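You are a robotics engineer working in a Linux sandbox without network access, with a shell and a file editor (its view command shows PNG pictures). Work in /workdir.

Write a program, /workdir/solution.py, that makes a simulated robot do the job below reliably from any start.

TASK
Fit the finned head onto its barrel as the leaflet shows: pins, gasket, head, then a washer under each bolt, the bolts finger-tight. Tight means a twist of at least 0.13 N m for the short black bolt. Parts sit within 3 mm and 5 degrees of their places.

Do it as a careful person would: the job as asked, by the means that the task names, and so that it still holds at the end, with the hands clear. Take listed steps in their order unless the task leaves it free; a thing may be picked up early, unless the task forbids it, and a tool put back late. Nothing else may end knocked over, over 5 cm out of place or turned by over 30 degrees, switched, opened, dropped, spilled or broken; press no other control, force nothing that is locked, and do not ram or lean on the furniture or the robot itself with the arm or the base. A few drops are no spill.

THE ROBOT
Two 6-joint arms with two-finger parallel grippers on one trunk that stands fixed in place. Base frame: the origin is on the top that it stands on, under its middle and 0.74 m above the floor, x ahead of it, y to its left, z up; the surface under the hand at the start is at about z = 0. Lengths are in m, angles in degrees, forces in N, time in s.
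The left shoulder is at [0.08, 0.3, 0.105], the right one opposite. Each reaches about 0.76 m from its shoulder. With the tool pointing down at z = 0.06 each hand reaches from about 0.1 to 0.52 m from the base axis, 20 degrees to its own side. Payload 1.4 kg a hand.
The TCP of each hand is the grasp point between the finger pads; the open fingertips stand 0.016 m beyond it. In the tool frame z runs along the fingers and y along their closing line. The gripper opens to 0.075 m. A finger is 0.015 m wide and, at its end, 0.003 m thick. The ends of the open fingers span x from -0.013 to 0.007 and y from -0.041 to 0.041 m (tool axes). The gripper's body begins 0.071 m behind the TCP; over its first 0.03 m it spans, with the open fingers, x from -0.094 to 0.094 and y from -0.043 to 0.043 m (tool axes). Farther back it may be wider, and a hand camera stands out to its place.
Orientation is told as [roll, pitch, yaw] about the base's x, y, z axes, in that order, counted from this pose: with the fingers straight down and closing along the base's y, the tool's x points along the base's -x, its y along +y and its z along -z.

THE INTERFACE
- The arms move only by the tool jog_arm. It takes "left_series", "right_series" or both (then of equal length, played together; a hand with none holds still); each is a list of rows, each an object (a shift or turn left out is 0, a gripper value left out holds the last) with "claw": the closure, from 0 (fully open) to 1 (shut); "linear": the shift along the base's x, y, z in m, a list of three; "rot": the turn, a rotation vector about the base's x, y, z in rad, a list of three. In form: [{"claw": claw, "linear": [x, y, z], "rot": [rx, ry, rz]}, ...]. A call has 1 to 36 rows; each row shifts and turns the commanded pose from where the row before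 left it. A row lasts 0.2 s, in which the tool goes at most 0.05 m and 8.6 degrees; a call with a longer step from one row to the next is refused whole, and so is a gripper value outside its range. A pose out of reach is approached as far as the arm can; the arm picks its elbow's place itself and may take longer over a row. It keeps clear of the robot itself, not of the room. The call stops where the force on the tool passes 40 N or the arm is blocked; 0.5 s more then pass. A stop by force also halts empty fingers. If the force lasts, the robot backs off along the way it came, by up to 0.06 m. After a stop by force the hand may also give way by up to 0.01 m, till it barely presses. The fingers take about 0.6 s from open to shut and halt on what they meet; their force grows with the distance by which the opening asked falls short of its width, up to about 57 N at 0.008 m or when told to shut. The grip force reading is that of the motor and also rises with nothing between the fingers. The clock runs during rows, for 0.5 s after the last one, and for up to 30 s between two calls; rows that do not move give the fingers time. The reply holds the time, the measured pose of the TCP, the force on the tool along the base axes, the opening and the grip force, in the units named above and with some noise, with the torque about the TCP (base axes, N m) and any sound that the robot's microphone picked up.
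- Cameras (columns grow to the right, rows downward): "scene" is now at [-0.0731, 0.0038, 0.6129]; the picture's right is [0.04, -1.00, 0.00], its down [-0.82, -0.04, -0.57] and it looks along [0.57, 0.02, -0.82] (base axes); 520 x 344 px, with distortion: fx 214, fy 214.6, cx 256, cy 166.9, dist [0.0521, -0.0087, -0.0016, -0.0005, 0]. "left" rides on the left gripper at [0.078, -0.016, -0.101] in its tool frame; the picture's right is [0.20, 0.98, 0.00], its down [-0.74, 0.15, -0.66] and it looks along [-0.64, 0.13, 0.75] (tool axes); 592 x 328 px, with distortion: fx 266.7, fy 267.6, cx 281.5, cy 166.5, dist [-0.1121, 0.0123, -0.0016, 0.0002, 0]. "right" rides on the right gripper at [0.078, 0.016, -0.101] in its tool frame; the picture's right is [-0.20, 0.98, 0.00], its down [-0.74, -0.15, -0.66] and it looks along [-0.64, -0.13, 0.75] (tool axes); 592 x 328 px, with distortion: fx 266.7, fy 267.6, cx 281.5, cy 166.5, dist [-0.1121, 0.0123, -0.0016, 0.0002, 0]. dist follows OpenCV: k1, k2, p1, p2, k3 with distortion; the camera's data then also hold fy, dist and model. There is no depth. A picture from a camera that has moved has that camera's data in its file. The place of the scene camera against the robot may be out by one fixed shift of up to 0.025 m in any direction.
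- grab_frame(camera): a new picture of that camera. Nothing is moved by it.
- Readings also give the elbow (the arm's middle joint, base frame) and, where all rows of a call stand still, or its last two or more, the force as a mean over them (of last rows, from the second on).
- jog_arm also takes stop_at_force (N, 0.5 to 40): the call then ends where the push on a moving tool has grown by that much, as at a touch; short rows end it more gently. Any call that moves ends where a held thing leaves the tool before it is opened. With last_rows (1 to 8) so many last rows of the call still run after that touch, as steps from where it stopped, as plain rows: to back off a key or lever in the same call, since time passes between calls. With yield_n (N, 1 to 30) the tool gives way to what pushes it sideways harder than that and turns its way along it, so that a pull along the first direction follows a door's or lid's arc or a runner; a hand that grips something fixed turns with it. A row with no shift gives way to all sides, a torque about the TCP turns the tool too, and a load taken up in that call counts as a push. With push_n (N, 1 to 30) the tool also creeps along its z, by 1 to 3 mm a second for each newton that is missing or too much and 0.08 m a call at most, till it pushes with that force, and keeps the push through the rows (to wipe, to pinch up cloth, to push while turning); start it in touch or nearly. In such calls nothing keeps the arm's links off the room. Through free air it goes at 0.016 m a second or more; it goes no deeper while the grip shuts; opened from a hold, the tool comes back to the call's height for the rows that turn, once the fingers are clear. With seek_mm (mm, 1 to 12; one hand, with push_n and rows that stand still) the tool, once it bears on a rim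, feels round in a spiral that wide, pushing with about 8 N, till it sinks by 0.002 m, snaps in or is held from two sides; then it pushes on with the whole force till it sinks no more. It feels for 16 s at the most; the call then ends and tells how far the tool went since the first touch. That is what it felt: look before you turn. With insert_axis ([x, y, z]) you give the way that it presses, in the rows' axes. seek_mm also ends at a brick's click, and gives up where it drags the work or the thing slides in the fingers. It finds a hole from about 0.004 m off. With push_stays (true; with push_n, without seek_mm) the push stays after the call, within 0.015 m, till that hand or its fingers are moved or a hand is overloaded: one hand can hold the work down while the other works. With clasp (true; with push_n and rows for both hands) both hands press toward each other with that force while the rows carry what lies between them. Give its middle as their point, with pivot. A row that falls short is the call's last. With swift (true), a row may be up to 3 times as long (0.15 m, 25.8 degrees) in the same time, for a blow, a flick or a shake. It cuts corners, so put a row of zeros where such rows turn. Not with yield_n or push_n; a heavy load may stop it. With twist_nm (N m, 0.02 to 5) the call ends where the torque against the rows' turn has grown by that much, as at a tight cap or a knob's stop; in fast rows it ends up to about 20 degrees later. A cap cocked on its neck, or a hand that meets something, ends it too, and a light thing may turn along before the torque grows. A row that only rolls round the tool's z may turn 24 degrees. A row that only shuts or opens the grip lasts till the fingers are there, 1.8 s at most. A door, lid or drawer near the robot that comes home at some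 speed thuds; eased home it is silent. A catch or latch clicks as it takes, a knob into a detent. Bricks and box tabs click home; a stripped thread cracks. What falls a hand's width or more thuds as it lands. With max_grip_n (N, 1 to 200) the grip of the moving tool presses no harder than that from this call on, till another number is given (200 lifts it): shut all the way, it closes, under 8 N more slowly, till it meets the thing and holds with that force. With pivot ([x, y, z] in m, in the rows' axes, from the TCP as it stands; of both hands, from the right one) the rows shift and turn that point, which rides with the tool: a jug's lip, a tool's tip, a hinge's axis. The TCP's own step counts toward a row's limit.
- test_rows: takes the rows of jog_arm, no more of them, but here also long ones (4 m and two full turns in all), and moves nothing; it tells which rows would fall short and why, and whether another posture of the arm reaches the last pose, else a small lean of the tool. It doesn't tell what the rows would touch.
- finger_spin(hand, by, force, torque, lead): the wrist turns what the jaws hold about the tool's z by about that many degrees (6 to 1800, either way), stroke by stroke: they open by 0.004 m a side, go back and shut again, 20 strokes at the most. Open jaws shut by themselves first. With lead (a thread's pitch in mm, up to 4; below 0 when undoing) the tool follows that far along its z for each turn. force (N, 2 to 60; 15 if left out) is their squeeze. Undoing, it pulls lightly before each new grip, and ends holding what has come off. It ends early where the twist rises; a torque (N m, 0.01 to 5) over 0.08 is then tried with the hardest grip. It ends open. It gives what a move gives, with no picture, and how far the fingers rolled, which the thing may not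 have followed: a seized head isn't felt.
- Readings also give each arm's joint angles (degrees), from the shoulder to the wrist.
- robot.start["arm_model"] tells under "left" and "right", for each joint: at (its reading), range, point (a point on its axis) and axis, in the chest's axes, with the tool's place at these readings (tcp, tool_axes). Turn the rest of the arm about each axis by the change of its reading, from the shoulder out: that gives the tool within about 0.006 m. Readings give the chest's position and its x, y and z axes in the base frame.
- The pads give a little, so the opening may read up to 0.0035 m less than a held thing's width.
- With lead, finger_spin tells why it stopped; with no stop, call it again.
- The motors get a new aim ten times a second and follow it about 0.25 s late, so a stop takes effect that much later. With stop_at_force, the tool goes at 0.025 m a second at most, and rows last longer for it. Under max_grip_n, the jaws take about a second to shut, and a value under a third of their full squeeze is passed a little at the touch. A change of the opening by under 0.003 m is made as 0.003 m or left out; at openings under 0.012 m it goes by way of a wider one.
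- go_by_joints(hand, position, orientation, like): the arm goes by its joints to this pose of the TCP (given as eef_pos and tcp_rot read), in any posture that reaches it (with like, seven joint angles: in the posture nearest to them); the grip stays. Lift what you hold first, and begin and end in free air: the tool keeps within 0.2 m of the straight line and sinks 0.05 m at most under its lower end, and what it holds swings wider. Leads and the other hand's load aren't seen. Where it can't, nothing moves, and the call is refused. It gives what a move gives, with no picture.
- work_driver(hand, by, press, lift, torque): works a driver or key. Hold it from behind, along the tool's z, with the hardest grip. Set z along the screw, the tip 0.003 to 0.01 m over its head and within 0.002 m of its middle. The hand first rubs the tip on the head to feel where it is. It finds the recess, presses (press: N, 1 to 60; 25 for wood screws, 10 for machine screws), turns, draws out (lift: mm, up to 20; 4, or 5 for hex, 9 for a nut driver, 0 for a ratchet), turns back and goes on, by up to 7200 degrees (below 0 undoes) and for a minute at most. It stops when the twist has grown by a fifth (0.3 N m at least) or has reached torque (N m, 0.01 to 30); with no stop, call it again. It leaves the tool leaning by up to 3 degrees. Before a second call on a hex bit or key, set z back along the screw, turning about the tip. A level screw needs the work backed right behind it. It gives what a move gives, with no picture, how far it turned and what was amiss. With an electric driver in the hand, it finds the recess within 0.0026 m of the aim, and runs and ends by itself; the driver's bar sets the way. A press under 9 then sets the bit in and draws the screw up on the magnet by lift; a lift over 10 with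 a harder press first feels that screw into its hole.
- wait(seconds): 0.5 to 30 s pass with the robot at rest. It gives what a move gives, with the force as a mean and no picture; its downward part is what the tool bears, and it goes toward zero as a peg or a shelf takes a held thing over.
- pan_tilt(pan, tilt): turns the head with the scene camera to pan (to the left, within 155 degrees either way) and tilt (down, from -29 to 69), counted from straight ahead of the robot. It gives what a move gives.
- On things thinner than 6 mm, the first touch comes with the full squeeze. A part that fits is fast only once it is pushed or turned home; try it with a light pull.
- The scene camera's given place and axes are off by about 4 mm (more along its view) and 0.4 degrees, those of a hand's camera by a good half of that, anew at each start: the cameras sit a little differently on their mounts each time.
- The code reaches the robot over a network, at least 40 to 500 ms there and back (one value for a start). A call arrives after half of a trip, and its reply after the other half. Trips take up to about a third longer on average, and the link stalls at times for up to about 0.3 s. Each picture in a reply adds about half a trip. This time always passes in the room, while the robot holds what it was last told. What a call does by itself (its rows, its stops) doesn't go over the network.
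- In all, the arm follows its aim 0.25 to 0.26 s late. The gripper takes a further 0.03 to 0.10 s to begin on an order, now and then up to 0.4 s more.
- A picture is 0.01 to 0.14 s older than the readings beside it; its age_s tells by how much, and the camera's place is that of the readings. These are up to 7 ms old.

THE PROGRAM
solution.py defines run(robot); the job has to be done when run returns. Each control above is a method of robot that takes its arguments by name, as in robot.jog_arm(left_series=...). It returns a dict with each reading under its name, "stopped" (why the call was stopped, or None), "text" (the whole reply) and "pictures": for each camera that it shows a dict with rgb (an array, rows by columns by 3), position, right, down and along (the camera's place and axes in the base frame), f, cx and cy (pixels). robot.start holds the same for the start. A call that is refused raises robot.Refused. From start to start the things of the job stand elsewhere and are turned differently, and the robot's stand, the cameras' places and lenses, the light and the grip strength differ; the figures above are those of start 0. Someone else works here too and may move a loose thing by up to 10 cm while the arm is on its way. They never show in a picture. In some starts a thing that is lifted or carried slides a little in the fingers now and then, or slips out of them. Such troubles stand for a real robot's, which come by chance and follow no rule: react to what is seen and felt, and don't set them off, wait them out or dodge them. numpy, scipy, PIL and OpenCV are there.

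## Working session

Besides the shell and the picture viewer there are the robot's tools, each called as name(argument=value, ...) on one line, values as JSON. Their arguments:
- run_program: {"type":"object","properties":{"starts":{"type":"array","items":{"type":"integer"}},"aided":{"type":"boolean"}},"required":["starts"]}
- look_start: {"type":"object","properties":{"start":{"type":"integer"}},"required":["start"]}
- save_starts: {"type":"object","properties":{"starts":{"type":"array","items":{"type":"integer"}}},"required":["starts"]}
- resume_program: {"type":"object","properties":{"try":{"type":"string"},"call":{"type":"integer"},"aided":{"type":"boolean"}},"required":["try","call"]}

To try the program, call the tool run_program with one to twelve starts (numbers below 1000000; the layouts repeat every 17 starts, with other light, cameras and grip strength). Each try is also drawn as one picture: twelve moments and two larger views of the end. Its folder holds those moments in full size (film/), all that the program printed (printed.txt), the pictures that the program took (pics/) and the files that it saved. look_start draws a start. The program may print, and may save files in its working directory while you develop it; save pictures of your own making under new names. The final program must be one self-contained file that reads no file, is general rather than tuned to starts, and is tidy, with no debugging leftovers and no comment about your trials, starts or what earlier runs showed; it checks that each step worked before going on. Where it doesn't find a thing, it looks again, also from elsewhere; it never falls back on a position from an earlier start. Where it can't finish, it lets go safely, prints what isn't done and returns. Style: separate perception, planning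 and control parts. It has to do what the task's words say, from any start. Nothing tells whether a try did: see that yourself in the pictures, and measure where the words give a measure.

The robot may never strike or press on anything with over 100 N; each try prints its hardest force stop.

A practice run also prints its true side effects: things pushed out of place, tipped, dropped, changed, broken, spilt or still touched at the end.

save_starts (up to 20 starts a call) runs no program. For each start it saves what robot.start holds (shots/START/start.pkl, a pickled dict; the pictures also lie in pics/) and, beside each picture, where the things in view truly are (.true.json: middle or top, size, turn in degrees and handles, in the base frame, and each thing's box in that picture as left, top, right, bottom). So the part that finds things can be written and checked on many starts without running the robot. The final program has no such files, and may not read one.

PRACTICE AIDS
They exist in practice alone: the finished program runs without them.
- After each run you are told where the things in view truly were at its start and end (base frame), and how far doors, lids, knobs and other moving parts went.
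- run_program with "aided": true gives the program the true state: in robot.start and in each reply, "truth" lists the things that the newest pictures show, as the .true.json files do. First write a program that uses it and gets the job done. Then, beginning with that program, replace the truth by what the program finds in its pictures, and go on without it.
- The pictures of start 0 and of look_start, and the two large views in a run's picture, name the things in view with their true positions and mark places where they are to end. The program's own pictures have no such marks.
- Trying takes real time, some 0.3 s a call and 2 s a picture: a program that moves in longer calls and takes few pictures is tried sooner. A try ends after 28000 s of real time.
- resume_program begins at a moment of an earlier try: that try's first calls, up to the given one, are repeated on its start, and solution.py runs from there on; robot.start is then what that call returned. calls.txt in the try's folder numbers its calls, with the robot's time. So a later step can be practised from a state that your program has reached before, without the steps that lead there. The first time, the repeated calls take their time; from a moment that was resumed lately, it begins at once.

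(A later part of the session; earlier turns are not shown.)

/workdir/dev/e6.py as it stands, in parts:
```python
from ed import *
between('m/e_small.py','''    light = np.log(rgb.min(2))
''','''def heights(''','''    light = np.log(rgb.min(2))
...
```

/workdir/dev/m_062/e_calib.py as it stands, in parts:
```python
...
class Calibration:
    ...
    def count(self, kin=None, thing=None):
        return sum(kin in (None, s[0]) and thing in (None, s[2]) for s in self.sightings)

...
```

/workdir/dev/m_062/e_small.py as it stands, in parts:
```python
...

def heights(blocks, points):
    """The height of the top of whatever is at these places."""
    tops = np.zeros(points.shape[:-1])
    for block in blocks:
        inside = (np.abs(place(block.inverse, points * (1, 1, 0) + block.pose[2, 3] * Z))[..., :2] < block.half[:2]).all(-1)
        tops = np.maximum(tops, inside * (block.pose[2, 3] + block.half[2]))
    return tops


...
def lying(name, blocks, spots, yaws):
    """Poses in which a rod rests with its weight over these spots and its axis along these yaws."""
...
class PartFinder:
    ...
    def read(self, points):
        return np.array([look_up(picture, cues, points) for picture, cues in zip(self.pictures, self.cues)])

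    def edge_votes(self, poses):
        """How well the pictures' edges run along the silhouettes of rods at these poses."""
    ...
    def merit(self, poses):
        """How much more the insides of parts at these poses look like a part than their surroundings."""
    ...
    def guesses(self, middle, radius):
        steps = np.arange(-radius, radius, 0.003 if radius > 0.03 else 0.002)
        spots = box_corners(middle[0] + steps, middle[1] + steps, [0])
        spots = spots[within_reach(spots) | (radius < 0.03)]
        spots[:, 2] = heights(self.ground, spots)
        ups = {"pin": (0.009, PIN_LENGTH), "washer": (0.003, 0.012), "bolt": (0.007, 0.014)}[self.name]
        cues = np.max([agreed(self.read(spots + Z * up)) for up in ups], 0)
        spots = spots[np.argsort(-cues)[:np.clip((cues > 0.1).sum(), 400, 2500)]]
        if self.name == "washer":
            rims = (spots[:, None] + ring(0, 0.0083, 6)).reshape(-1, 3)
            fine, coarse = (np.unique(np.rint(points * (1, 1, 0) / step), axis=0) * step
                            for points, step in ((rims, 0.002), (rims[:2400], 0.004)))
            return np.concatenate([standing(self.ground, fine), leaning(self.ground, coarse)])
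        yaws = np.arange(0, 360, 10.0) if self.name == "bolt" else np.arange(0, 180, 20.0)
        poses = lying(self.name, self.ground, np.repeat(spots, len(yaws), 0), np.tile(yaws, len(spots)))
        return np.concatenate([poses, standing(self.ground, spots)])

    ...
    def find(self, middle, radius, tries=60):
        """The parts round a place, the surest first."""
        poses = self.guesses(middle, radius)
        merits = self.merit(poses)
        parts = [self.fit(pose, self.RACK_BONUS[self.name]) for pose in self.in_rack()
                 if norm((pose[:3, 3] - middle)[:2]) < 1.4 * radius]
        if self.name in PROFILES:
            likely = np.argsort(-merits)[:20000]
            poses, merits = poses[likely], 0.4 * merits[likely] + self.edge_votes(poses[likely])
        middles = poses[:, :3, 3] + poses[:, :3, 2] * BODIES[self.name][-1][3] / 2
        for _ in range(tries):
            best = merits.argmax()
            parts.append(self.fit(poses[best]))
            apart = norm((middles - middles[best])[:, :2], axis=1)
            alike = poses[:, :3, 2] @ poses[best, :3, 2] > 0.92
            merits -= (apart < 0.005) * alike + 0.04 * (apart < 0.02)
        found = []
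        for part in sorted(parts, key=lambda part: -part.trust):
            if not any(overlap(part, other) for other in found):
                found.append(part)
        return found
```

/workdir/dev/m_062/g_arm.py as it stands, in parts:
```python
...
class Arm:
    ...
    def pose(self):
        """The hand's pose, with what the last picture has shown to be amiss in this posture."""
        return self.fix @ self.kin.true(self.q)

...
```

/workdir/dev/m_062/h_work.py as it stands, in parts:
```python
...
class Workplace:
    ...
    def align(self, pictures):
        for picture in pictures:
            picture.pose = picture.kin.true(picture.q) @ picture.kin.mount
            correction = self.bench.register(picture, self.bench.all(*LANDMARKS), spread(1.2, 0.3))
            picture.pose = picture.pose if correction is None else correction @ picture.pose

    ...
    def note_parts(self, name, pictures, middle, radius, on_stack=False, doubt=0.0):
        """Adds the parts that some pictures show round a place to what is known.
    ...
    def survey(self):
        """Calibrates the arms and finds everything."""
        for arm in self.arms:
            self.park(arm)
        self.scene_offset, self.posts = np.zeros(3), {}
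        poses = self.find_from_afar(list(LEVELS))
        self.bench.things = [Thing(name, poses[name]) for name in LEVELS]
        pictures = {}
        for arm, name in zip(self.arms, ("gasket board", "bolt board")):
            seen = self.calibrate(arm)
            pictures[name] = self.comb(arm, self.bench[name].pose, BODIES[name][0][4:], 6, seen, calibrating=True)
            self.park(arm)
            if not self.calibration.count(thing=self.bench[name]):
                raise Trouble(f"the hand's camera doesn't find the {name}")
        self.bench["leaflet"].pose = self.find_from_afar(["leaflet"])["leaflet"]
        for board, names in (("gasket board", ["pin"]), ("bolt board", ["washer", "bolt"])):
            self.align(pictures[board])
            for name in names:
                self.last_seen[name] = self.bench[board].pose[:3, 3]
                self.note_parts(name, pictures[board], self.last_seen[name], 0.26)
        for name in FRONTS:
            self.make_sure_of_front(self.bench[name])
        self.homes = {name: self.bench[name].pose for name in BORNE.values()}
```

View /workdir/runs/062_start185/film.png

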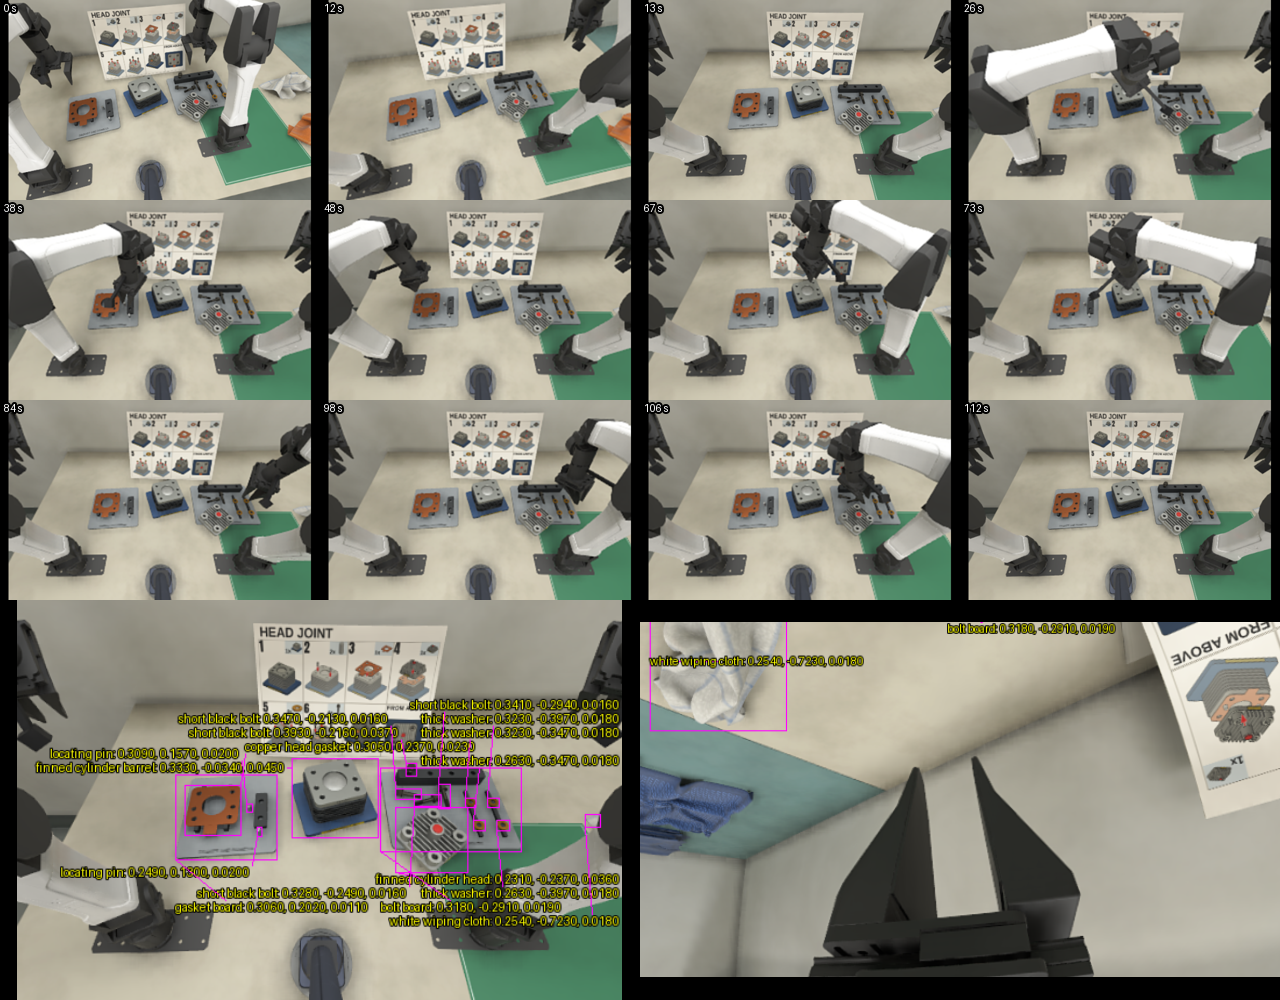

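```bash
cd /workdir/dev; cat m/d_vision.py; cat fake.py | head -60
```

```text
# ---------------------------------------------------------------- perception: pictures and edges

class Picture:
    """A camera's picture. Its pose is the camera's in the frame that things are sought in."""

    def __init__(self, data):
        self.rgb = np.ascontiguousarray(data["rgb"])
        self.smooth = cv2.GaussianBlur(self.rgb.astype(np.float32), (0, 0), 0.7)
        self.lens = np.array([[data["f"], 0, data["cx"]], [0, data["fy"], data["cy"]], [0, 0, 1]])
        self.dist = np.array(data["dist"], float)
        axes = np.array([data["right"], data["down"], data["along"]]).T
        self.pose = frame(Rotation.from_matrix(axes).as_matrix(), data["position"])
        self.height, self.width = self.rgb.shape[:2]
        self.hidden = np.zeros((self.height, self.width), bool)

    def project(self, local):
        """Pixels of points given in the camera's frame."""
        depth = np.maximum(local[..., 2], 0.5 * np.hypot(local[..., 0], local[..., 1]) + 1e-6)
        x, y = local[..., 0] / depth, local[..., 1] / depth
        k1, k2, p1, p2, k3 = self.dist
        r = x * x + y * y
        gain = 1 + r * (k1 + r * (k2 + r * k3))
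        u = x * gain + 2 * p1 * x * y + p2 * (r + 2 * x * x)
        v = y * gain + p1 * (r + 2 * y * y) + 2 * p2 * x * y
        return np.stack([u * self.lens[0, 0] + self.lens[0, 2], v * self.lens[1, 1] + self.lens[1, 2]], -1)

    def pixels(self, points):
        return self.project(place(inv(self.pose), points))

    def local_rays(self, pixels):
        flat = cv2.undistortPointsIter(np.asarray(pixels, float).reshape(-1, 1, 2), self.lens, self.dist,
                                       None, None, (cv2.TERM_CRITERIA_COUNT, 30, 0)).reshape(-1, 2)
        return unit(np.c_[flat, np.ones(len(flat))])

    def on_level(self, pixels, z):
        """Where the rays of these pixels meet a level plane."""
        rays = self.local_rays(pixels) @ self.pose[:3, :3].T
        return self.pose[:3, 3] + rays * ((z - self.pose[2, 3]) / np.minimum(rays[:, 2:], -1e-3))

    def shows(self, pixels):
        u, v = np.moveaxis(np.rint(pixels).astype(int), -1, 0)
        inside = (u > 2) & (u < self.width - 3) & (v > 2) & (v < self.height - 3)
        return inside & ~self.hidden[np.clip(v, 0, self.height - 1), np.clip(u, 0, self.width - 1)]

    def sample(self, pixels, image=None):
        u, v = np.moveaxis(np.asarray(pixels, np.float32), -1, 0)
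        return cv2.remap(self.smooth if image is None else image, np.atleast_2d(u), np.atleast_2d(v),
                         cv2.INTER_CUBIC, borderMode=cv2.BORDER_REPLICATE)

    def cover(self, hulls, grow=3):
        """Mask of the convex bodies given by their corners."""
        mask = np.zeros(self.hidden.shape, np.uint8)
        for corners in hulls:
            if place(inv(self.pose), corners)[:, 2].max() > 0:
                cv2.fillConvexPoly(mask, cv2.convexHull(np.rint(self.pixels(corners)).astype(np.int32)), 1)
        return cv2.dilate(mask, np.ones((2 * grow + 1,) * 2, np.uint8)) > 0

    def without(self, hulls):
        """This picture with some convex bodies blanked out."""
        picture = copy.copy(self)
        picture.hidden = self.hidden | self.cover(hulls, 2)
        return picture


def look_up(picture, image, points, *layer):
    """A map's values at points; not a number where the picture doesn't tell."""
    u, v = np.moveaxis(np.rint(picture.pixels(points)).astype(int), -1, 0)
    inside = (u >= 0) & (u < picture.width) & (v >= 0) & (v < picture.height)
    near = norm(points - picture.pose[:3, 3], axis=-1) < 0.45
    return np.where(inside & near, image[(*layer, v * inside, u * inside)], np.nan)


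def agreed(values):
    """The mean of the values that tell something, which counts for less if they are few."""
    return np.nansum(values, 0) / (np.isfinite(values).sum(0) + 0.4)


# An outline is an array of edge samples: place, direction, and whether the side to the left of
# that direction is darker (-1), brighter (1) or either (0).

def arc(x, y, z, radius, count, shade=0, start=0.0, sweep=360.0):
    a = (start + (np.arange(count) + 0.5) * sweep / count) * DEG
    zero = np.zeros(count)
    return np.c_[x + radius * np.cos(a), y + radius * np.sin(a), zero + z, -np.sin(a), np.cos(a), zero, zero + shade]


def ring(z, radius, count):
    return arc(0, 0, z, radius, count)[:, :3]


def segment(a, b, count, shade=0):
    a, b = np.array(a, float), np.array(b, float)
    steps = (np.arange(count) + 1) / (count + 1)
    return np.c_[a + np.outer(steps, b - a), np.tile(unit(b - a), (count, 1)), np.full(count, shade)]


def rounded_box(half_x, half_y, radius, z, shade=0):
    parts = []
    for k in range(4):
        a, b = (half_x, half_y) if k % 2 == 0 else (half_y, half_x)
        side = np.vstack([segment((a, radius - b, z), (a, b - radius, z), 26, shade),
                          arc(a - radius, b - radius, z, radius, 6, shade, 0, 90)])
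        parts.append(carried(turn(2, 90 * k), side))
    return np.vstack(parts)


def flanks(x, y, low, high, radius, eye, count, shade=0):
    """The two sides of an upright cylinder as seen from a point; the shade is that of its inside."""
    toward = unit(np.array([eye[0] - x, eye[1] - y, 0]))
    across = np.cross(Z, toward) * radius
    foot, top = np.array([x, y, low]), np.array([x, y, high])
    near = toward * radius ** 2 / max(np.hypot(eye[0] - x, eye[1] - y), radius)
    return np.vstack([segment(foot + across + near, top + across + near, count, shade),
                      segment(top - across + near, foot - across + near, count, shade)])


def unhidden(outline, eye, cylinders):
    """The samples that no upright cylinder (x, y, low, high, radius) hides from a point."""
    points, rays = outline[:, :3], eye - outline[:, :3]
    keep = np.ones(len(outline), bool)
    rise = np.where(np.abs(rays[:, 2]) < 1e-9, 1e-9, rays[:, 2])
    for x, y, low, high, radius in cylinders:
        span = np.sort([(low + 2e-4 - points[:, 2]) / rise, (high - 2e-4 - points[:, 2]) / rise], axis=0).clip(0, 1)
        offset = points[:, :2] - (x, y)
        share = (-(offset * rays[:, :2]).sum(1) / ((rays[:, :2] ** 2).sum(1) + 1e-12)).clip(*span)
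        keep &= (span[1] <= span[0]) | (norm(offset + share[:, None] * rays[:, :2], axis=1) > radius - 2e-4)
    return outline[keep]


def box_edges(x, y, low, high, half_x, half_y, eye, count, shade=0):
    """The top edges of a box, and the bottom edges of the sides that face a point."""
    corners = np.array([(x + half_x, y - half_y, 0), (x + half_x, y + half_y, 0),
                        (x - half_x, y + half_y, 0), (x - half_x, y - half_y, 0)])
    edges = []
    for a, b in zip(corners, np.roll(corners, -1, 0)):
        n = int(count * norm(b - a) / (4 * (half_x + half_y))) + 1
        faces = np.cross(b - a, Z) @ unit(eye - a) > 0.15 * norm(b - a)
        edges.append(segment(a + Z * high, b + Z * high, n, 0 if faces else shade))
        if faces:
            edges.append(segment(a + Z * (low + 0.0008), b + Z * (low + 0.0008), n, -1))
    return np.vstack(edges)


def carried(pose, outline):
    return np.c_[place(pose, outline[:, :3]), outline[:, 3:6] @ pose[:3, :3].T, outline[:, 6]]


def edge_pixels(picture, local, outline):
    """Pixels and normals of an outline that has the given pose in the camera's frame."""
    pixels = picture.project(place(local, outline[:, :3]))
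    along = unit(picture.project(place(local, outline[:, :3] + 1e-4 * outline[:, 3:6])) - pixels)
    return pixels, np.c_[along[:, 1], -along[:, 0]]


def nearest_edges(picture, local, outline, reach):
    """For each sample the edge nearest to it in the picture: pixel, normal and weight."""
    pixels, normals = edge_pixels(picture, local, outline)
    steps = np.arange(-reach - 1, reach + 1.01, 0.5)
    profile = picture.sample(pixels[:, None] + steps[None, :, None] * normals[:, None])
    change = profile[:, 2:] - profile[:, :-2]
    strength = np.where(outline[:, 6:] * change.sum(2) < 0, 0, norm(change, axis=2) / 1.73)
    steps, middle = steps[2:-2], strength[:, 1:-1]
    peak = (middle >= strength[:, 2:]) & (middle >= strength[:, :-2])
    merit = np.where(peak, middle * np.exp(-0.5 * (steps / (0.7 * reach)) ** 2), 0)
    rows, best = np.arange(len(outline)), merit.argmax(1)
    a, b, c = (strength[rows, best + k] for k in range(3))
    offset = steps[best] + 0.25 * (a - c) / np.minimum(a - 2 * b + c, -1e-6)
    shown = picture.shows(pixels)
    weight = np.where(shown & (merit.max(1) > 2.5), np.minimum(b / 12, 1), 0)
    return pixels + offset[:, None] * normals, normals, weight, shown


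class Fit:
    """A pose fitted to edges, the share of the visible outline that agrees, and its sharpness."""

    def __init__(self, pose, agree, shown, information):
        self.pose, self.information = pose, information
        self.score, self.shown = agree.sum() / (shown.sum() + 5), shown.mean()
        self.support = agree.sum() / (shown.sum() + 30)


def track(pictures, pose, shape, leeway, reaches=(6, 5, 4, 3, 2, 2), centre=None, pivot=(0, 0, 0)):
    """Draws a shape onto the edges in the pictures, within a leeway along its own axes and about a pivot.

    A shape is a function that gives the outline seen from a point in the thing's own frame.
    """
    centre = pose if centre is None else centre
    stiff = adjoint(inv(shift(*pivot))) / leeway[:, None]
    firmness = stiff.T @ stiff
    for reach in reaches:
        found = []
        for picture in pictures:
            outline = shape(place(inv(pose), picture.pose[:3, 3]))
            found.append((picture, outline[:, :3], *nearest_edges(picture, inv(picture.pose) @ pose, outline, reach)))
        weight = np.concatenate([f[4] for f in found])
        for _ in range(2):
            misses, slopes = zip(*[edge_misses(f[0], pose, *f[1:4]) for f in found])
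            misses, slopes = np.concatenate(misses), np.vstack(slopes)
            weighted = slopes.T * (weight / (1 + (misses / (0.25 * reach)) ** 2))
            step = -np.linalg.solve(weighted @ slopes + firmness,
                                    weighted @ misses + firmness @ untwist(inv(centre) @ pose))
            pose = pose @ twist(step)
    shown = np.concatenate([f[5] for f in found])
    agree = (weight > 0) & (np.abs(misses + slopes @ step) < 0.8)
    return Fit(pose, agree, shown, weighted @ slopes)


def edge_misses(picture, pose, points, targets, normals):
    """Distances in pixels from the edges, and how they change with a twist of the pose."""
    local = inv(picture.pose) @ pose
    seen = place(local, points)
    pixels = picture.project(seen)
    pull = np.stack([((picture.project(seen + 1e-6 * axis) - pixels) * normals).sum(1) * 1e6
                     for axis in local[:3, :3].T], 1)
    return ((pixels - targets) * normals).sum(1), np.c_[pull, np.cross(points, pull)]


def edge_directions(picture):
    """Eight maps of how surely an edge of each direction passes near a pixel."""
    if not hasattr(picture, "directions"):
        image = cv2.GaussianBlur(picture.smooth, (0, 0), 0.7)
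        gx, gy = cv2.Sobel(image, cv2.CV_32F, 1, 0) / 8, cv2.Sobel(image, cv2.CV_32F, 0, 1) / 8
        a, b = (gx * gx - gy * gy).mean(2), (2 * gx * gy).mean(2)
        maps = [np.maximum((a * np.cos(k * np.pi / 4) + b * np.sin(k * np.pi / 4)) / (np.hypot(a, b) + 9), 0) ** 2
                for k in range(8)]
        picture.directions = np.array([cv2.GaussianBlur(cv2.dilate(m, np.ones((3, 3))), (0, 0), 1.2) for m in maps],
                                      np.float32)
    return np.where(picture.hidden, np.float32(0.3), picture.directions)


def search(picture, poses, shape, reach):
    """Slides each pose's outline over the picture; gives the best places, best first."""
    border, half = 60, reach // 2
    maps = np.pad(edge_directions(picture), ((0, 0),) + ((2 * half + border,) * 2,) * 2,
                  constant_values=0.3)[:, ::2, ::2]
    found = []
    for pose in poses:
        local = inv(picture.pose) @ pose
        outline = shape(inv(local)[:3, 3])
        pixels, normals = edge_pixels(picture, local, outline)
        bins = np.rint(np.arctan2(normals[:, 1], normals[:, 0]) / (np.pi / 8)).astype(int) % 8
        corners = np.rint((pixels + border) / 2).astype(int)
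        inside = ((corners >= 0) & (corners < np.array(maps.shape[:0:-1]) - 2 * half - 1)).all(1)
        votes = np.full((2 * half + 1,) * 2, 0.3 * (~inside).sum(), np.float32)
        for k, (j, i) in zip(bins[inside], corners[inside]):
            votes += maps[k, i:i + 2 * half + 1, j:j + 2 * half + 1]
        i, j = np.unravel_index(votes.argmax(), votes.shape)
        middle = pixels.mean(0)
        rays = picture.local_rays([middle, middle + 2 * np.array([j - half, i - half])])
        found.append((votes.max() / len(outline), picture.pose @ twist(np.r_[0, 0, 0, aligning(*rays)]) @ local))
    return [pose for _, pose in sorted(found, key=lambda f: -f[0])]


def locate(picture, poses, shape, reach=48, tries=4):
    """Finds a large part that lies near one of these poses, free in all six directions."""
    eye, guesses = picture.pose[:3, 3], []
    for pose, roll, scale in itertools.product(poses, (-4, 0, 4), (-0.08, 0, 0.08)):
        sight = pose[:3, 3] - eye
        guesses.append(shift(*sight * scale) @ turned_about(pose, eye, unit(sight) * roll * DEG))
    fits = [track([picture], pose, shape, spread(10, 3)) for pose in search(picture, guesses, shape, reach)[:tries]]
    return max(fits, key=lambda fit: fit.score * min(fit.shown, 0.6))


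def locate_level(picture, poses, shape, reach, leeway, tries=4):
    """Finds a large part that lies level, at the height of these poses and near one of them."""
    fits = []
    for pose in search(picture, poses, shape, reach)[:tries]:
        level = upright(*picture.on_level(picture.pixels(pose[:3, 3]), poses[0][2, 3])[0], yaw_of(pose))
        fits.append(track([picture], level, shape, leeway, (4, 3, 3, 2, 2)))
    return max(fits, key=lambda fit: fit.score * min(fit.shown, 0.8))
import pickle,sys,numpy as np,time,json,os
exec(compile(open('/workdir/solution.py').read(),'/workdir/solution.py','exec'))
class Fake:
    class Refused(Exception): pass
    def __init__(s,n):
        s.start=pickle.load(open(f'/workdir/shots/{n}/start.pkl','rb')); T={}
        for c in ('scene','left','right'):
            d=json.load(open(f'/workdir/shots/{n}/pics/000_{c}.true.json'))
            for o in (d if isinstance(d,list) else d['things']):
                if 'yaw' in o: T[o['name'],tuple(o['centre'])]=o
        s.start['truth']=list(T.values()); s.kin={k:Kinematics(k) for k in('left','right')}; s.t=0
        s.P={k:s.kin[k].nominal(np.delete(s.start[k+'_joint angles'],2)) for k in s.kin}; s.w={k:.075 for k in s.kin}
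    def reply(s):
        r={'stopped':None,'text':'','time_s':s.t,'truth':s.start['truth']}
        for k in s.kin:
            q=s.kin[k].solve_nominal(s.P[k]); r[k+'_joint angles']=list(np.insert(q,2,0)); r[k+'_eef_pos']=list(s.P[k][:3,3])
            r[k+'_tcp_rot']=list(Rotation.from_matrix((s.P[k]@FINGERS_DOWN)[:3,:3]).as_euler('xyz',degrees=True)); r[k+'_gripper_width']=s.w[k]; r[k+'_wrist_force']=r[k+'_wrist_torque']=[0,0,0]; r[k+'_gripper_force']=0
        return r
    def jog_arm(s,**k):
        for a in s.kin:
            for row in k.get(a+'_series',[]):
                P=s.P[a]; s.P[a]=shift(*row['linear'])@turned_about(P,P[:3,3],np.array(row['rot'])); s.t+=.2
                if 'claw' in row: s.w[a]=.075*(1-row['claw'])
        s.t+=.8; return s.reply()
    def go_by_joints(s,hand,position,orientation,like): s.P[hand]=frame(Rotation.from_euler('xyz',orientation,degrees=True).as_matrix(),position)@FINGERS_DOWN; return s.reply()
    def wait(s,**k): return s.reply()
    def pan_tilt(s,**k): return s.reply()
    def grab_frame(s,camera): return {'pictures':{camera:s.start['pictures'][camera]},'truth':s.start['truth']}
if __name__=='__main__':
    os.makedirs('/tmp/fk',exist_ok=True); os.chdir('/tmp/fk'); run(Fake(int(sys.argv[1]))); sys.stdout=sys.__stdout__
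```

run_program(starts=[185], aided=true)

```text
start 185: the program ran to its end; ended at 159 s after 53 calls; force stops 0; side effects: none; picture: runs/063_start185/film.png
truly, at the start (base frame, m): finned cylinder barrel middle [0.333, -0.034, 0.045], turned -74.0 degrees; locating pin middle [0.309, 0.157, 0.02], turned 109.0 degrees; locating pin middle [0.249, 0.13, 0.02], turned -28.0 degrees; copper head gasket middle [0.305, 0.237, 0.023], turned -87.0 degrees; finned cylinder head middle [0.231, -0.237, 0.036], turned -54.0 degrees; thick washer middle [0.263, -0.347, 0.018], turned -90.0 degrees; thick washer middle [0.263, -0.397, 0.018], turned -90.0 degrees; thick washer middle [0.323, -0.347, 0.018], turned -90.0 degrees; thick washer middle [0.323, -0.397, 0.018], turned -90.0 degrees; short black bolt middle [0.393, -0.216, 0.037], turned -90.0 degrees; short black bolt middle [0.347, -0.213, 0.016], turned -99.0 degrees; short black bolt middle [0.341, -0.294, 0.016], turned -176.0 degrees; short black bolt middle [0.328, -0.249, 0.016], turned 104.0 degrees; bolt board middle [0.318, -0.291, 0.019], turned -90.0 degrees; gasket board middle [0.306, 0.202, 0.011], turned -87.0 degrees; leaflet middle [0.568, -0.066, 0.133], turned -92.0 degrees
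truly, at the end (base frame, m): finned cylinder barrel middle [0.333, -0.034, 0.045], turned -74.0 degrees; locating pin middle [0.309, 0.157, 0.02], turned 109.0 degrees; locating pin middle [0.249, 0.13, 0.02], turned -28.0 degrees; copper head gasket middle [0.305, 0.237, 0.023], turned -87.0 degrees; finned cylinder head middle [0.231, -0.237, 0.036], turned -54.0 degrees; thick washer middle [0.263, -0.347, 0.018], turned -90.0 degrees; thick washer middle [0.263, -0.397, 0.018], turned -90.0 degrees; thick washer middle [0.323, -0.347, 0.018], turned -90.0 degrees; thick washer middle [0.323, -0.397, 0.018], turned -90.0 degrees; short black bolt middle [0.393, -0.216, 0.037], turned -90.0 degrees; short black bolt middle [0.347, -0.213, 0.016], turned -99.0 degrees; short black bolt middle [0.341, -0.294, 0.016], turned -176.0 degrees; short black bolt middle [0.328, -0.249, 0.016], turned 104.0 degrees; bolt board middle [0.318, -0.291, 0.019], turned -90.0 degrees; gasket board middle [0.306, 0.202, 0.011], turned -87.0 degrees; white wiping cloth middle [0.254, -0.723, 0.018], its own corners [[0.295, -0.807, 0.001], [0.218, -0.77, 0.001], [0.207, -0.723, 0.001], [0.29, -0.593, 0.001]], 30% lying open
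```

```bash
cd /workdir/dev; cut -c1-200 ../runs/063_start185/out.txt
```

```text
[0 0s c1] rss at start 91.66
[12 14s c2] MEM locate_level before 9 peak +36 after 15 maxrss 142
[12 14s c2] MEM find_large before 9 peak +37 after 15 maxrss 142
[14 28s c11] MEM locate before 7 peak +40 after 13 maxrss 144
[14 28s c11] barrel score 0.64 shown 0.86 [ 8.38 -9.03 -5.21  0.84 -1.19 -1.3 ]
[16 34s c12] MEM locate before 16 peak +40 after 22 maxrss 153
[18 40s c12] MEM calibrate before 7 peak +49 after 25 maxrss 153
[20 44s c13] MEM locate_level before 28 peak +40 after 35 maxrss 165
[30 69s c18] MEM comb before 25 peak +28 after 50 maxrss 165
[33 78s c19] MEM locate before 50 peak +40 after 56 maxrss 204
[35 84s c19] MEM locate before 60 peak +40 after 66 maxrss 212
[37 91s c21] MEM calibrate before 50 peak +34 after 69 maxrss 212
[39 97s c22] MEM locate_level before 72 peak +40 after 78 maxrss 212
[47 117s c26] MEM locate_level before 91 peak +40 after 97 maxrss 229
[47 117s c26] bolt board score 0.69 shown 0.61 [ 0.22  0.56 -0.17 -0.04 -0.17  0.05]
[49 122s c27] MEM comb before 69 peak +62 after 100 maxrss 229
[52 128s c27]    register 5 1360 score 0.88 [ 3.29  0.02 -2.96 -0.05  0.15  0.29]
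[52 128s c29] MEM locate_level before 103 peak +36 after 109 maxrss 247
[52 128s c29] MEM find_large before 103 peak +37 after 108 maxrss 247
[52 128s c30] MEM __init__ before 100 peak +59 after 107 maxrss 266
[52 128s c31] MEM edge_votes before 109 peak +74 after 146 maxrss 281
[52 128s c38]    candidate pin 0.87 [305.27 157.48  20.17]  {vs true [ 1.  -0.3  0.1] tilt 0}
[52 128s c38]    candidate pin 0.83 [244.93 130.19  20.42]  {vs true [ 0.6 -0.6  0.3] tilt 0}
[52 128s c40] MEM merit before 150 peak +79 after 150 maxrss 332
[52 128s c47]    candidate washer 1.22 [ 319.05 -346.93   17.86]  {vs true [ 0.8 -0.7 -0.3] tilt 0}
[52 128s c47]    candidate washer 1.19 [ 258.97 -347.1    17.92]  {vs true [ 0.7 -0.9 -0.2] tilt 0}
[52 128s c47]    candidate washer 1.12 [ 259.17 -397.2    17.89]  {vs true [ 0.9 -1.  -0.2] tilt 0}
[52 128s c47]    candidate washer 1.12 [ 319.14 -397.02   17.9 ]  {vs true [ 0.8 -0.8 -0.2] tilt 0}
[52 128s c48] MEM lying before 147 peak +271 after 159 maxrss 559
[52 128s c48] MEM guesses before 144 peak +274 after 156 maxrss 559
[52 128s c51] MEM merit before 156 peak +223 after 157 maxrss 559
[52 128s c52] MEM edge_votes before 163 peak +102 after 194 maxrss 559
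[52 128s c59]    candidate bolt 1.04 [ 389.   -215.55   36.65]  {vs true [ 0.7 -0.3 -0.5] tilt 0}
[52 128s c59]    candidate bolt 1.01 [ 323.95 -248.93   16.63] L {vs true [ 0.7 -0.7  0.5] tilt 83}
[52 128s c59]    candidate bolt 0.98 [ 336.35 -294.31   16.35] L {vs true [ 0.1 -1.1  0.2] tilt 83}
[52 128s c59]    candidate bolt 0.94 [ 343.12 -212.79   16.3 ] L {vs true [ 0.8 -0.6  0.2] tilt 83}
[52 128s c59] after survey 19.211058 558.832 190377 95413 13230 1 0 112083 0

[53 159s c59] CHECKPOINT s0 call 53
[53 159s c59] end; real 235 s
```

```bash
cd /workdir/dev; python3 - <<'E'
p='m/e_small.py'; s=open(p).read()
def rep(a,b):
    global s
    assert s.count(a)==1,a
    s=s.replace(a,b)
rep('''def heights(blocks, points):''','''def in_batches(function, *arrays, size=2500):
    """A function's results for long arrays, worked out piece by piece to spare memory."""
    return np.concatenate([function(*(array[k:k + size] for array in arrays)) for k in range(0, len(arrays[0]), size)])


def heights(blocks, points):''')
rep('''        poses = lying(self.name, self.ground, np.repeat(spots, len(yaws), 0), np.tile(yaws, len(spots)))
''','''        laid = functools.partial(lying, self.name, self.ground)
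        poses = in_batches(laid, np.repeat(spots, len(yaws), 0), np.tile(yaws, len(spots)))
''')
rep('''        merits = self.merit(poses)
''','''        merits = in_batches(self.merit, poses)
''')
rep('''0.4 * merits[likely] + self.edge_votes(poses[likely])''','''0.4 * merits[likely] + in_batches(self.edge_votes, poses[likely])''')
open(p,'w').write(s)
p='m/h_work.py'; s=open(p).read()
rep('''            self.align(pictures[board])
            for name in names:
                self.last_seen[name] = self.bench[board].pose[:3, 3]
                self.note_parts(name, pictures[board], self.last_seen[name], 0.26)
''','''            seen = pictures.pop(board)
            self.align(seen)
            for name in names:
                self.last_seen[name] = self.bench[board].pose[:3, 3]
                self.note_parts(name, seen, self.last_seen[name], 0.26)
''')
open(p,'w').write(s)
E
cat lib.py | head -50; sed -n '/^def find_aslant/,/^def /p' m/e_find.py; grep -n "def viewpoints" -A25 m/f_plan.py; grep -n "class Coverage" -A30 m/f_plan.py
```

```text
import pickle,time,sys,glob,json
for f in open('/workdir/dev/order.txt').read().split(): exec(compile(open(f'/workdir/dev/m/{f}.py').read(),f'/workdir/dev/m/{f}.py','exec'))
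np.set_printoptions(precision=2,suppress=True,linewidth=220); U6=spread(1,1)
def wrap(angle, period=360.0): return (angle + period / 2) % period - period / 2
def rundir(run): return glob.glob(f'/workdir/runs/{run}*')[0]
def log(run):
    f=open(rundir(run)+'/log.pkl','rb'); out=[]
    try:
        while True: out.append(pickle.load(f))
    except EOFError: pass
    return out[0] if isinstance(out[0],list) else out
def shots(run,cam=None):
    out=[]
    for name,k,r,x in log(run):
        if name=='grab_frame' and (cam is None or k['camera']==cam):
            c=k['camera']; p=Picture(r['pictures'][c]); p.n=x['n']; p.cam=c; p.truth=r.get('truth'); p.x=x
            if c in x:
                p.kin=Kinematics(c); p.kin.set_flaws(x[c][1]); p.q=x[c][0]; p.w=x[c][2]; p.tool=p.kin.true(p.q); p.pose=p.tool@p.kin.mount
                p.hidden=p.cover([place(p.tool,h) for h in hand_hulls(p.w)])
            out.append(p)
    return out
def save(f,im): cv2.imwrite(f if '/' in f else '/workdir/v/'+f,im[...,::-1] if im.ndim==3 else im)
def grid(ims,cols):
    ims=list(ims); h=max(i.shape[0] for i in ims); w=max(i.shape[1] for i in ims)
    ims=[np.pad(i,((0,h-i.shape[0]),(0,w-i.shape[1]),(0,0))) for i in ims]
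    while len(ims)%cols: ims.append(np.zeros_like(ims[0]))
    return np.vstack([np.hstack(ims[i:i+cols]) for i in range(0,len(ims),cols)])
def crop(p,centre,half=50,sc=4,pts=(),gamma=1,label=None,flip=True):
    c=np.rint(p.pixels(np.array(centre)) if len(centre)==3 else centre).astype(int); hx,hy=np.broadcast_to(half,2)
    im=cv2.warpAffine(p.rgb,np.array([[sc,0,(hx-c[0]+.5)*sc-.5],[0,sc,(hy-c[1]+.5)*sc-.5]],float),(int(2*hx*sc),int(2*hy*sc)),flags=cv2.INTER_CUBIC)
    if gamma!=1: im=(255*(im/255.)**gamma).astype(np.uint8)
    for P,col in zip(pts,[(0,255,0),(255,0,255),(0,255,255),(255,255,0)]*3):
        if len(P)==0: continue
        uv=p.pixels(np.array(P)[:,:3]) if np.shape(P)[1]>2 else np.array(P)
        for u,v in (uv-c+[hx+.5,hy+.5])*sc-.5:
            if abs(u)<1e4 and abs(v)<1e4: cv2.circle(im,(int(round(u)),int(round(v))),1 if sc>=4 else 0,col,-1)
    if flip and getattr(p,'cam','')!='scene': im=im[::-1,::-1].copy()
    cv2.putText(im,str(label if label is not None else getattr(p,'n','')),(3,14),0,0.5,(255,0,0),1)
    return im
def outl(p,pose,shape): return carried(pose,shape(place(inv(pose),p.pose[:3,3])))
def motion(run,n0=0,n1=10**9,side=None):
    for name,k,r,x in log(run)[1:]:
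        if n0<=x['n']<=n1 and 'time_s' in r and name!='grab_frame':
            for s in ([side] if side else [a for a in ('left','right') if a+'_series' in k or k.get('hand')==a]):
                print(x['n'],name,r['time_s'],s,np.array(r[s+'_eef_pos'])*1000,r[s+'_tcp_rot'],'F',r[s+'_wrist_force'],'w',r[s+'_gripper_width'],r[s+'_gripper_force'],r['stopped'] or '')
def ortho(p,z,x0,x1,y0,y1,res=0.0004,gamma=0.6,lines=True):
    ys,xs=np.meshgrid(np.arange(y1,y0,-res),np.arange(x1,x0,-res))
    uv=p.pixels(np.stack([xs,ys,0*xs+z],-1)).astype(np.float32)
    im=cv2.remap(p.rgb,uv[...,0],uv[...,1],cv2.INTER_CUBIC); im=(255*(im/255.)**gamma).astype(np.uint8)
    if not lines: return im
def find_aslant(pictures, name):
    """Looks for a plate that may lie aslant, on the table or on the stack; gives its pose or None."""
    (colour, height, least), shape = PAINTS[name], SHAPES[name]
    top = height - LEVELS[name]
    for angles, levels in (((11,), (0.012, DECK_Z + 0.01)), ((25, 39, 53, 67), (0.045,))):
        tilts = [twist(np.r_[0, 0, 0, v]) for angle in angles for v in ring(0, angle * DEG, 3 + angle // 4)] + [np.eye(4)]
        fits = []
        for picture, level in itertools.product(pictures, levels):
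            for spot in patches(picture, colour, level + top, 0.5 * least)[:2]:
                poses = [shift(*spot) @ tilt @ upright(0, 0, -top, yaw) for tilt in tilts for yaw in range(0, 180, 9)]
                fits += [track([picture], pose, shape, spread(10, 6)) for pose in search(picture, poses, shape, 32)[:4]]
        fits = [track(pictures, fit.pose, shape, spread(8, 4), (8, 6, 5, 4, 3, 2, 2))
                for fit in sorted(fits, key=lambda fit: -fit.support)[:10]]
        best = max((fit for fit in fits if paint_share(pictures, name, fit.pose) > 0.5), key=lambda fit: fit.support, default=None)
        best and say('   aslant %.2f %.2f paint %.2f tilt %.1f' % (best.support, best.shown, paint_share(pictures, name, best.pose), angle_between(best.pose[:3, 2], Z)), best.pose[:3, 3] * 1e3, dev_miss(Thing(name, best.pose)))  # DEV
        if best and best.support > 0.48:
            return best.pose
    return None


# What marks a thing's front: the mix of log colours that is high on the mark, by how much,
# spots on the mark, plain spots beside it, and the way that they face.
FRONTS = {"barrel": ((-0.33, -0.33, -0.33), 0.6, box_corners((-0.044, -0.042, 0.042, 0.044), (-0.007, -0.009), [0]),
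                     box_corners((-0.033, 0.033), (-0.016, -0.008, 0), [0]), Z),
          "gasket": ((1, 0, -1), 0.6, box_corners((-0.008, 0, 0.008), (-0.06, -0.066), [0]),
                     box_corners((-0.046, -0.04, 0.04, 0.046), (-0.062, -0.068), [0]), Z),
          "head": ((0.5, 0.5, -1), 0.36, box_corners(np.linspace(-0.015, 0.015, 7), [-0.052], (0.005, 0.009)),
                   box_corners((-0.034, -0.027, 0.027, 0.034), [-0.052], (0.005, 0.009)), -Y)}


def front_view(lens, camera, pose, name, blocks):
144:def viewpoints(kin, targets, distances, tilts, count=250, swing=90):
145-    """Joints, and the camera's pose at them, for many looks at one of the targets."""
146-    for _ in range(count):
147-        point = targets[RANDOM.integers(len(targets))]
148-        pose = (turn(2, azimuth(kin, point) + RANDOM.uniform(-swing, swing)) @ turn(0, RANDOM.uniform(-25, 25))
149-                @ tool_pose((0, 0, 0), 0, RANDOM.uniform(*tilts)))
150-        sight = place(pose @ kin.mount @ turn(0, RANDOM.uniform(2, 22)), Z * RANDOM.uniform(*distances))
151-        q = kin.solve(shift(*(point - sight)) @ pose, 4, 1)
152-        if q is not None:
153-            yield q, kin.true(q) @ kin.mount
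154-
155-
156-class Coverage:
157-    """Counts from how many directions the spots of an area have been seen well."""
158-    WORTH = np.array([1, 0.8, 0.45, 0.1])
159-
160-    def __init__(self, spots, weights, blocks):
161-        self.spots, self.weights, self.blocks = spots, weights, blocks
162-        self.count, self.rays = np.zeros(len(spots)), []
163-
164-    def news(self, lens, camera):
165-        rays = camera[:3, 3] - self.spots
166-        good = view_of(lens, camera, self.spots, self.blocks) & (unit(rays)[:, 2] > 0.5)
167-        fresh = np.min([np.ones(len(rays))] + [norm(unit(rays) - old, axis=1) / 0.45 for old in self.rays], 0)
168-        return good * fresh * np.clip((0.46 - norm(rays, axis=1)) / 0.16, 0, 1), np.where(good[:, None], unit(rays), 9)
169-
156:class Coverage:
157-    """Counts from how many directions the spots of an area have been seen well."""
158-    WORTH = np.array([1, 0.8, 0.45, 0.1])
159-
160-    def __init__(self, spots, weights, blocks):
161-        self.spots, self.weights, self.blocks = spots, weights, blocks
162-        self.count, self.rays = np.zeros(len(spots)), []
163-
164-    def news(self, lens, camera):
165-        rays = camera[:3, 3] - self.spots
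166-        good = view_of(lens, camera, self.spots, self.blocks) & (unit(rays)[:, 2] > 0.5)
167-        fresh = np.min([np.ones(len(rays))] + [norm(unit(rays) - old, axis=1) / 0.45 for old in self.rays], 0)
168-        return good * fresh * np.clip((0.46 - norm(rays, axis=1)) / 0.16, 0, 1), np.where(good[:, None], unit(rays), 9)
169-
170-    def gain(self, lens, camera):
171-        worth = np.interp(self.count, range(len(self.WORTH)), self.WORTH)
172-        return (self.news(lens, camera)[0] * worth) @ self.weights / self.weights.sum()
173-
174-    def add(self, picture):
175-        news, rays = self.news(picture, picture.pose)
176-        self.count += news
177-        self.rays.append(rays)
```

```bash
cd /workdir/dev; cp -r m m_064; cp final.py final_064.py; cp final.py ../solution.py; cat chk.py; rm -f ../v/a.png; python3 chk.py 062 "{184:(0.406,0.087),186:(0.325,0.096),187:(0.321,0.064),188:(0.326,-0.023),189:(0.347,0.069),190:(0.218,0.115),191:(0.34,0.033),192:(0.316,0.07),193:(0.358,0.019),194:(0.277,0.073),195:(0.243,0.057)}"
```

```text
# end check of unaided runs: the stack with the gasket on (pins), and at the end
from lib import *
import sys,re,os
B=eval(sys.argv[2]); ims=[]
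for s,(x,y) in B.items():
    d='/workdir/runs/%s_start%d/pics/'%(sys.argv[1],s); best=(-1,None); P=[]
    for f in sorted(glob.glob(d+'*.json'),key=lambda f:int(os.path.basename(f).split('_')[0])):
        if 'scene' in f or 'true' in f: continue
        j=json.load(open(f)); j['rgb']=cv2.imread(f[:-5]+'.png')[...,::-1].copy(); p=Picture(j); p.cam='h'; p.n=int(os.path.basename(f).split('_')[0]); P.append(p)
    c=np.array([x,y,.092]); sc=[]
    for p in P:
        pts=ring(0,.043,24)+c; uv=p.pixels(pts); ok=p.shows(uv)
        if ok.mean()<.9 or norm(p.pose[:3,3]-c)>.3: sc.append(0); continue
        m=painted(p.smooth,'copper'); sc.append(np.mean([m[int(v),int(u)] for u,v in uv[ok]]))
    k=max([i for i,v in enumerate(sc) if v>.7*max(sc)],key=lambda i:i if sc[i]>.85*max(sc) else -1)
    def cr(p,c):
        h=int(266*.08/norm(p.pose[:3,3]-c)); return cv2.resize(crop(p,c,h,110/h,gamma=.7,label='%d %d'%(s,p.n)),(220,220))
    c2=np.array([x,y,.125]); E=[p for p in P[-3:] if p.shows(p.pixels(c2))]
    ims+=[cr(P[k],c),cr(E[-1],c2),cr(E[0],c2)][:2]
save('a.png',grid(ims,6))
```

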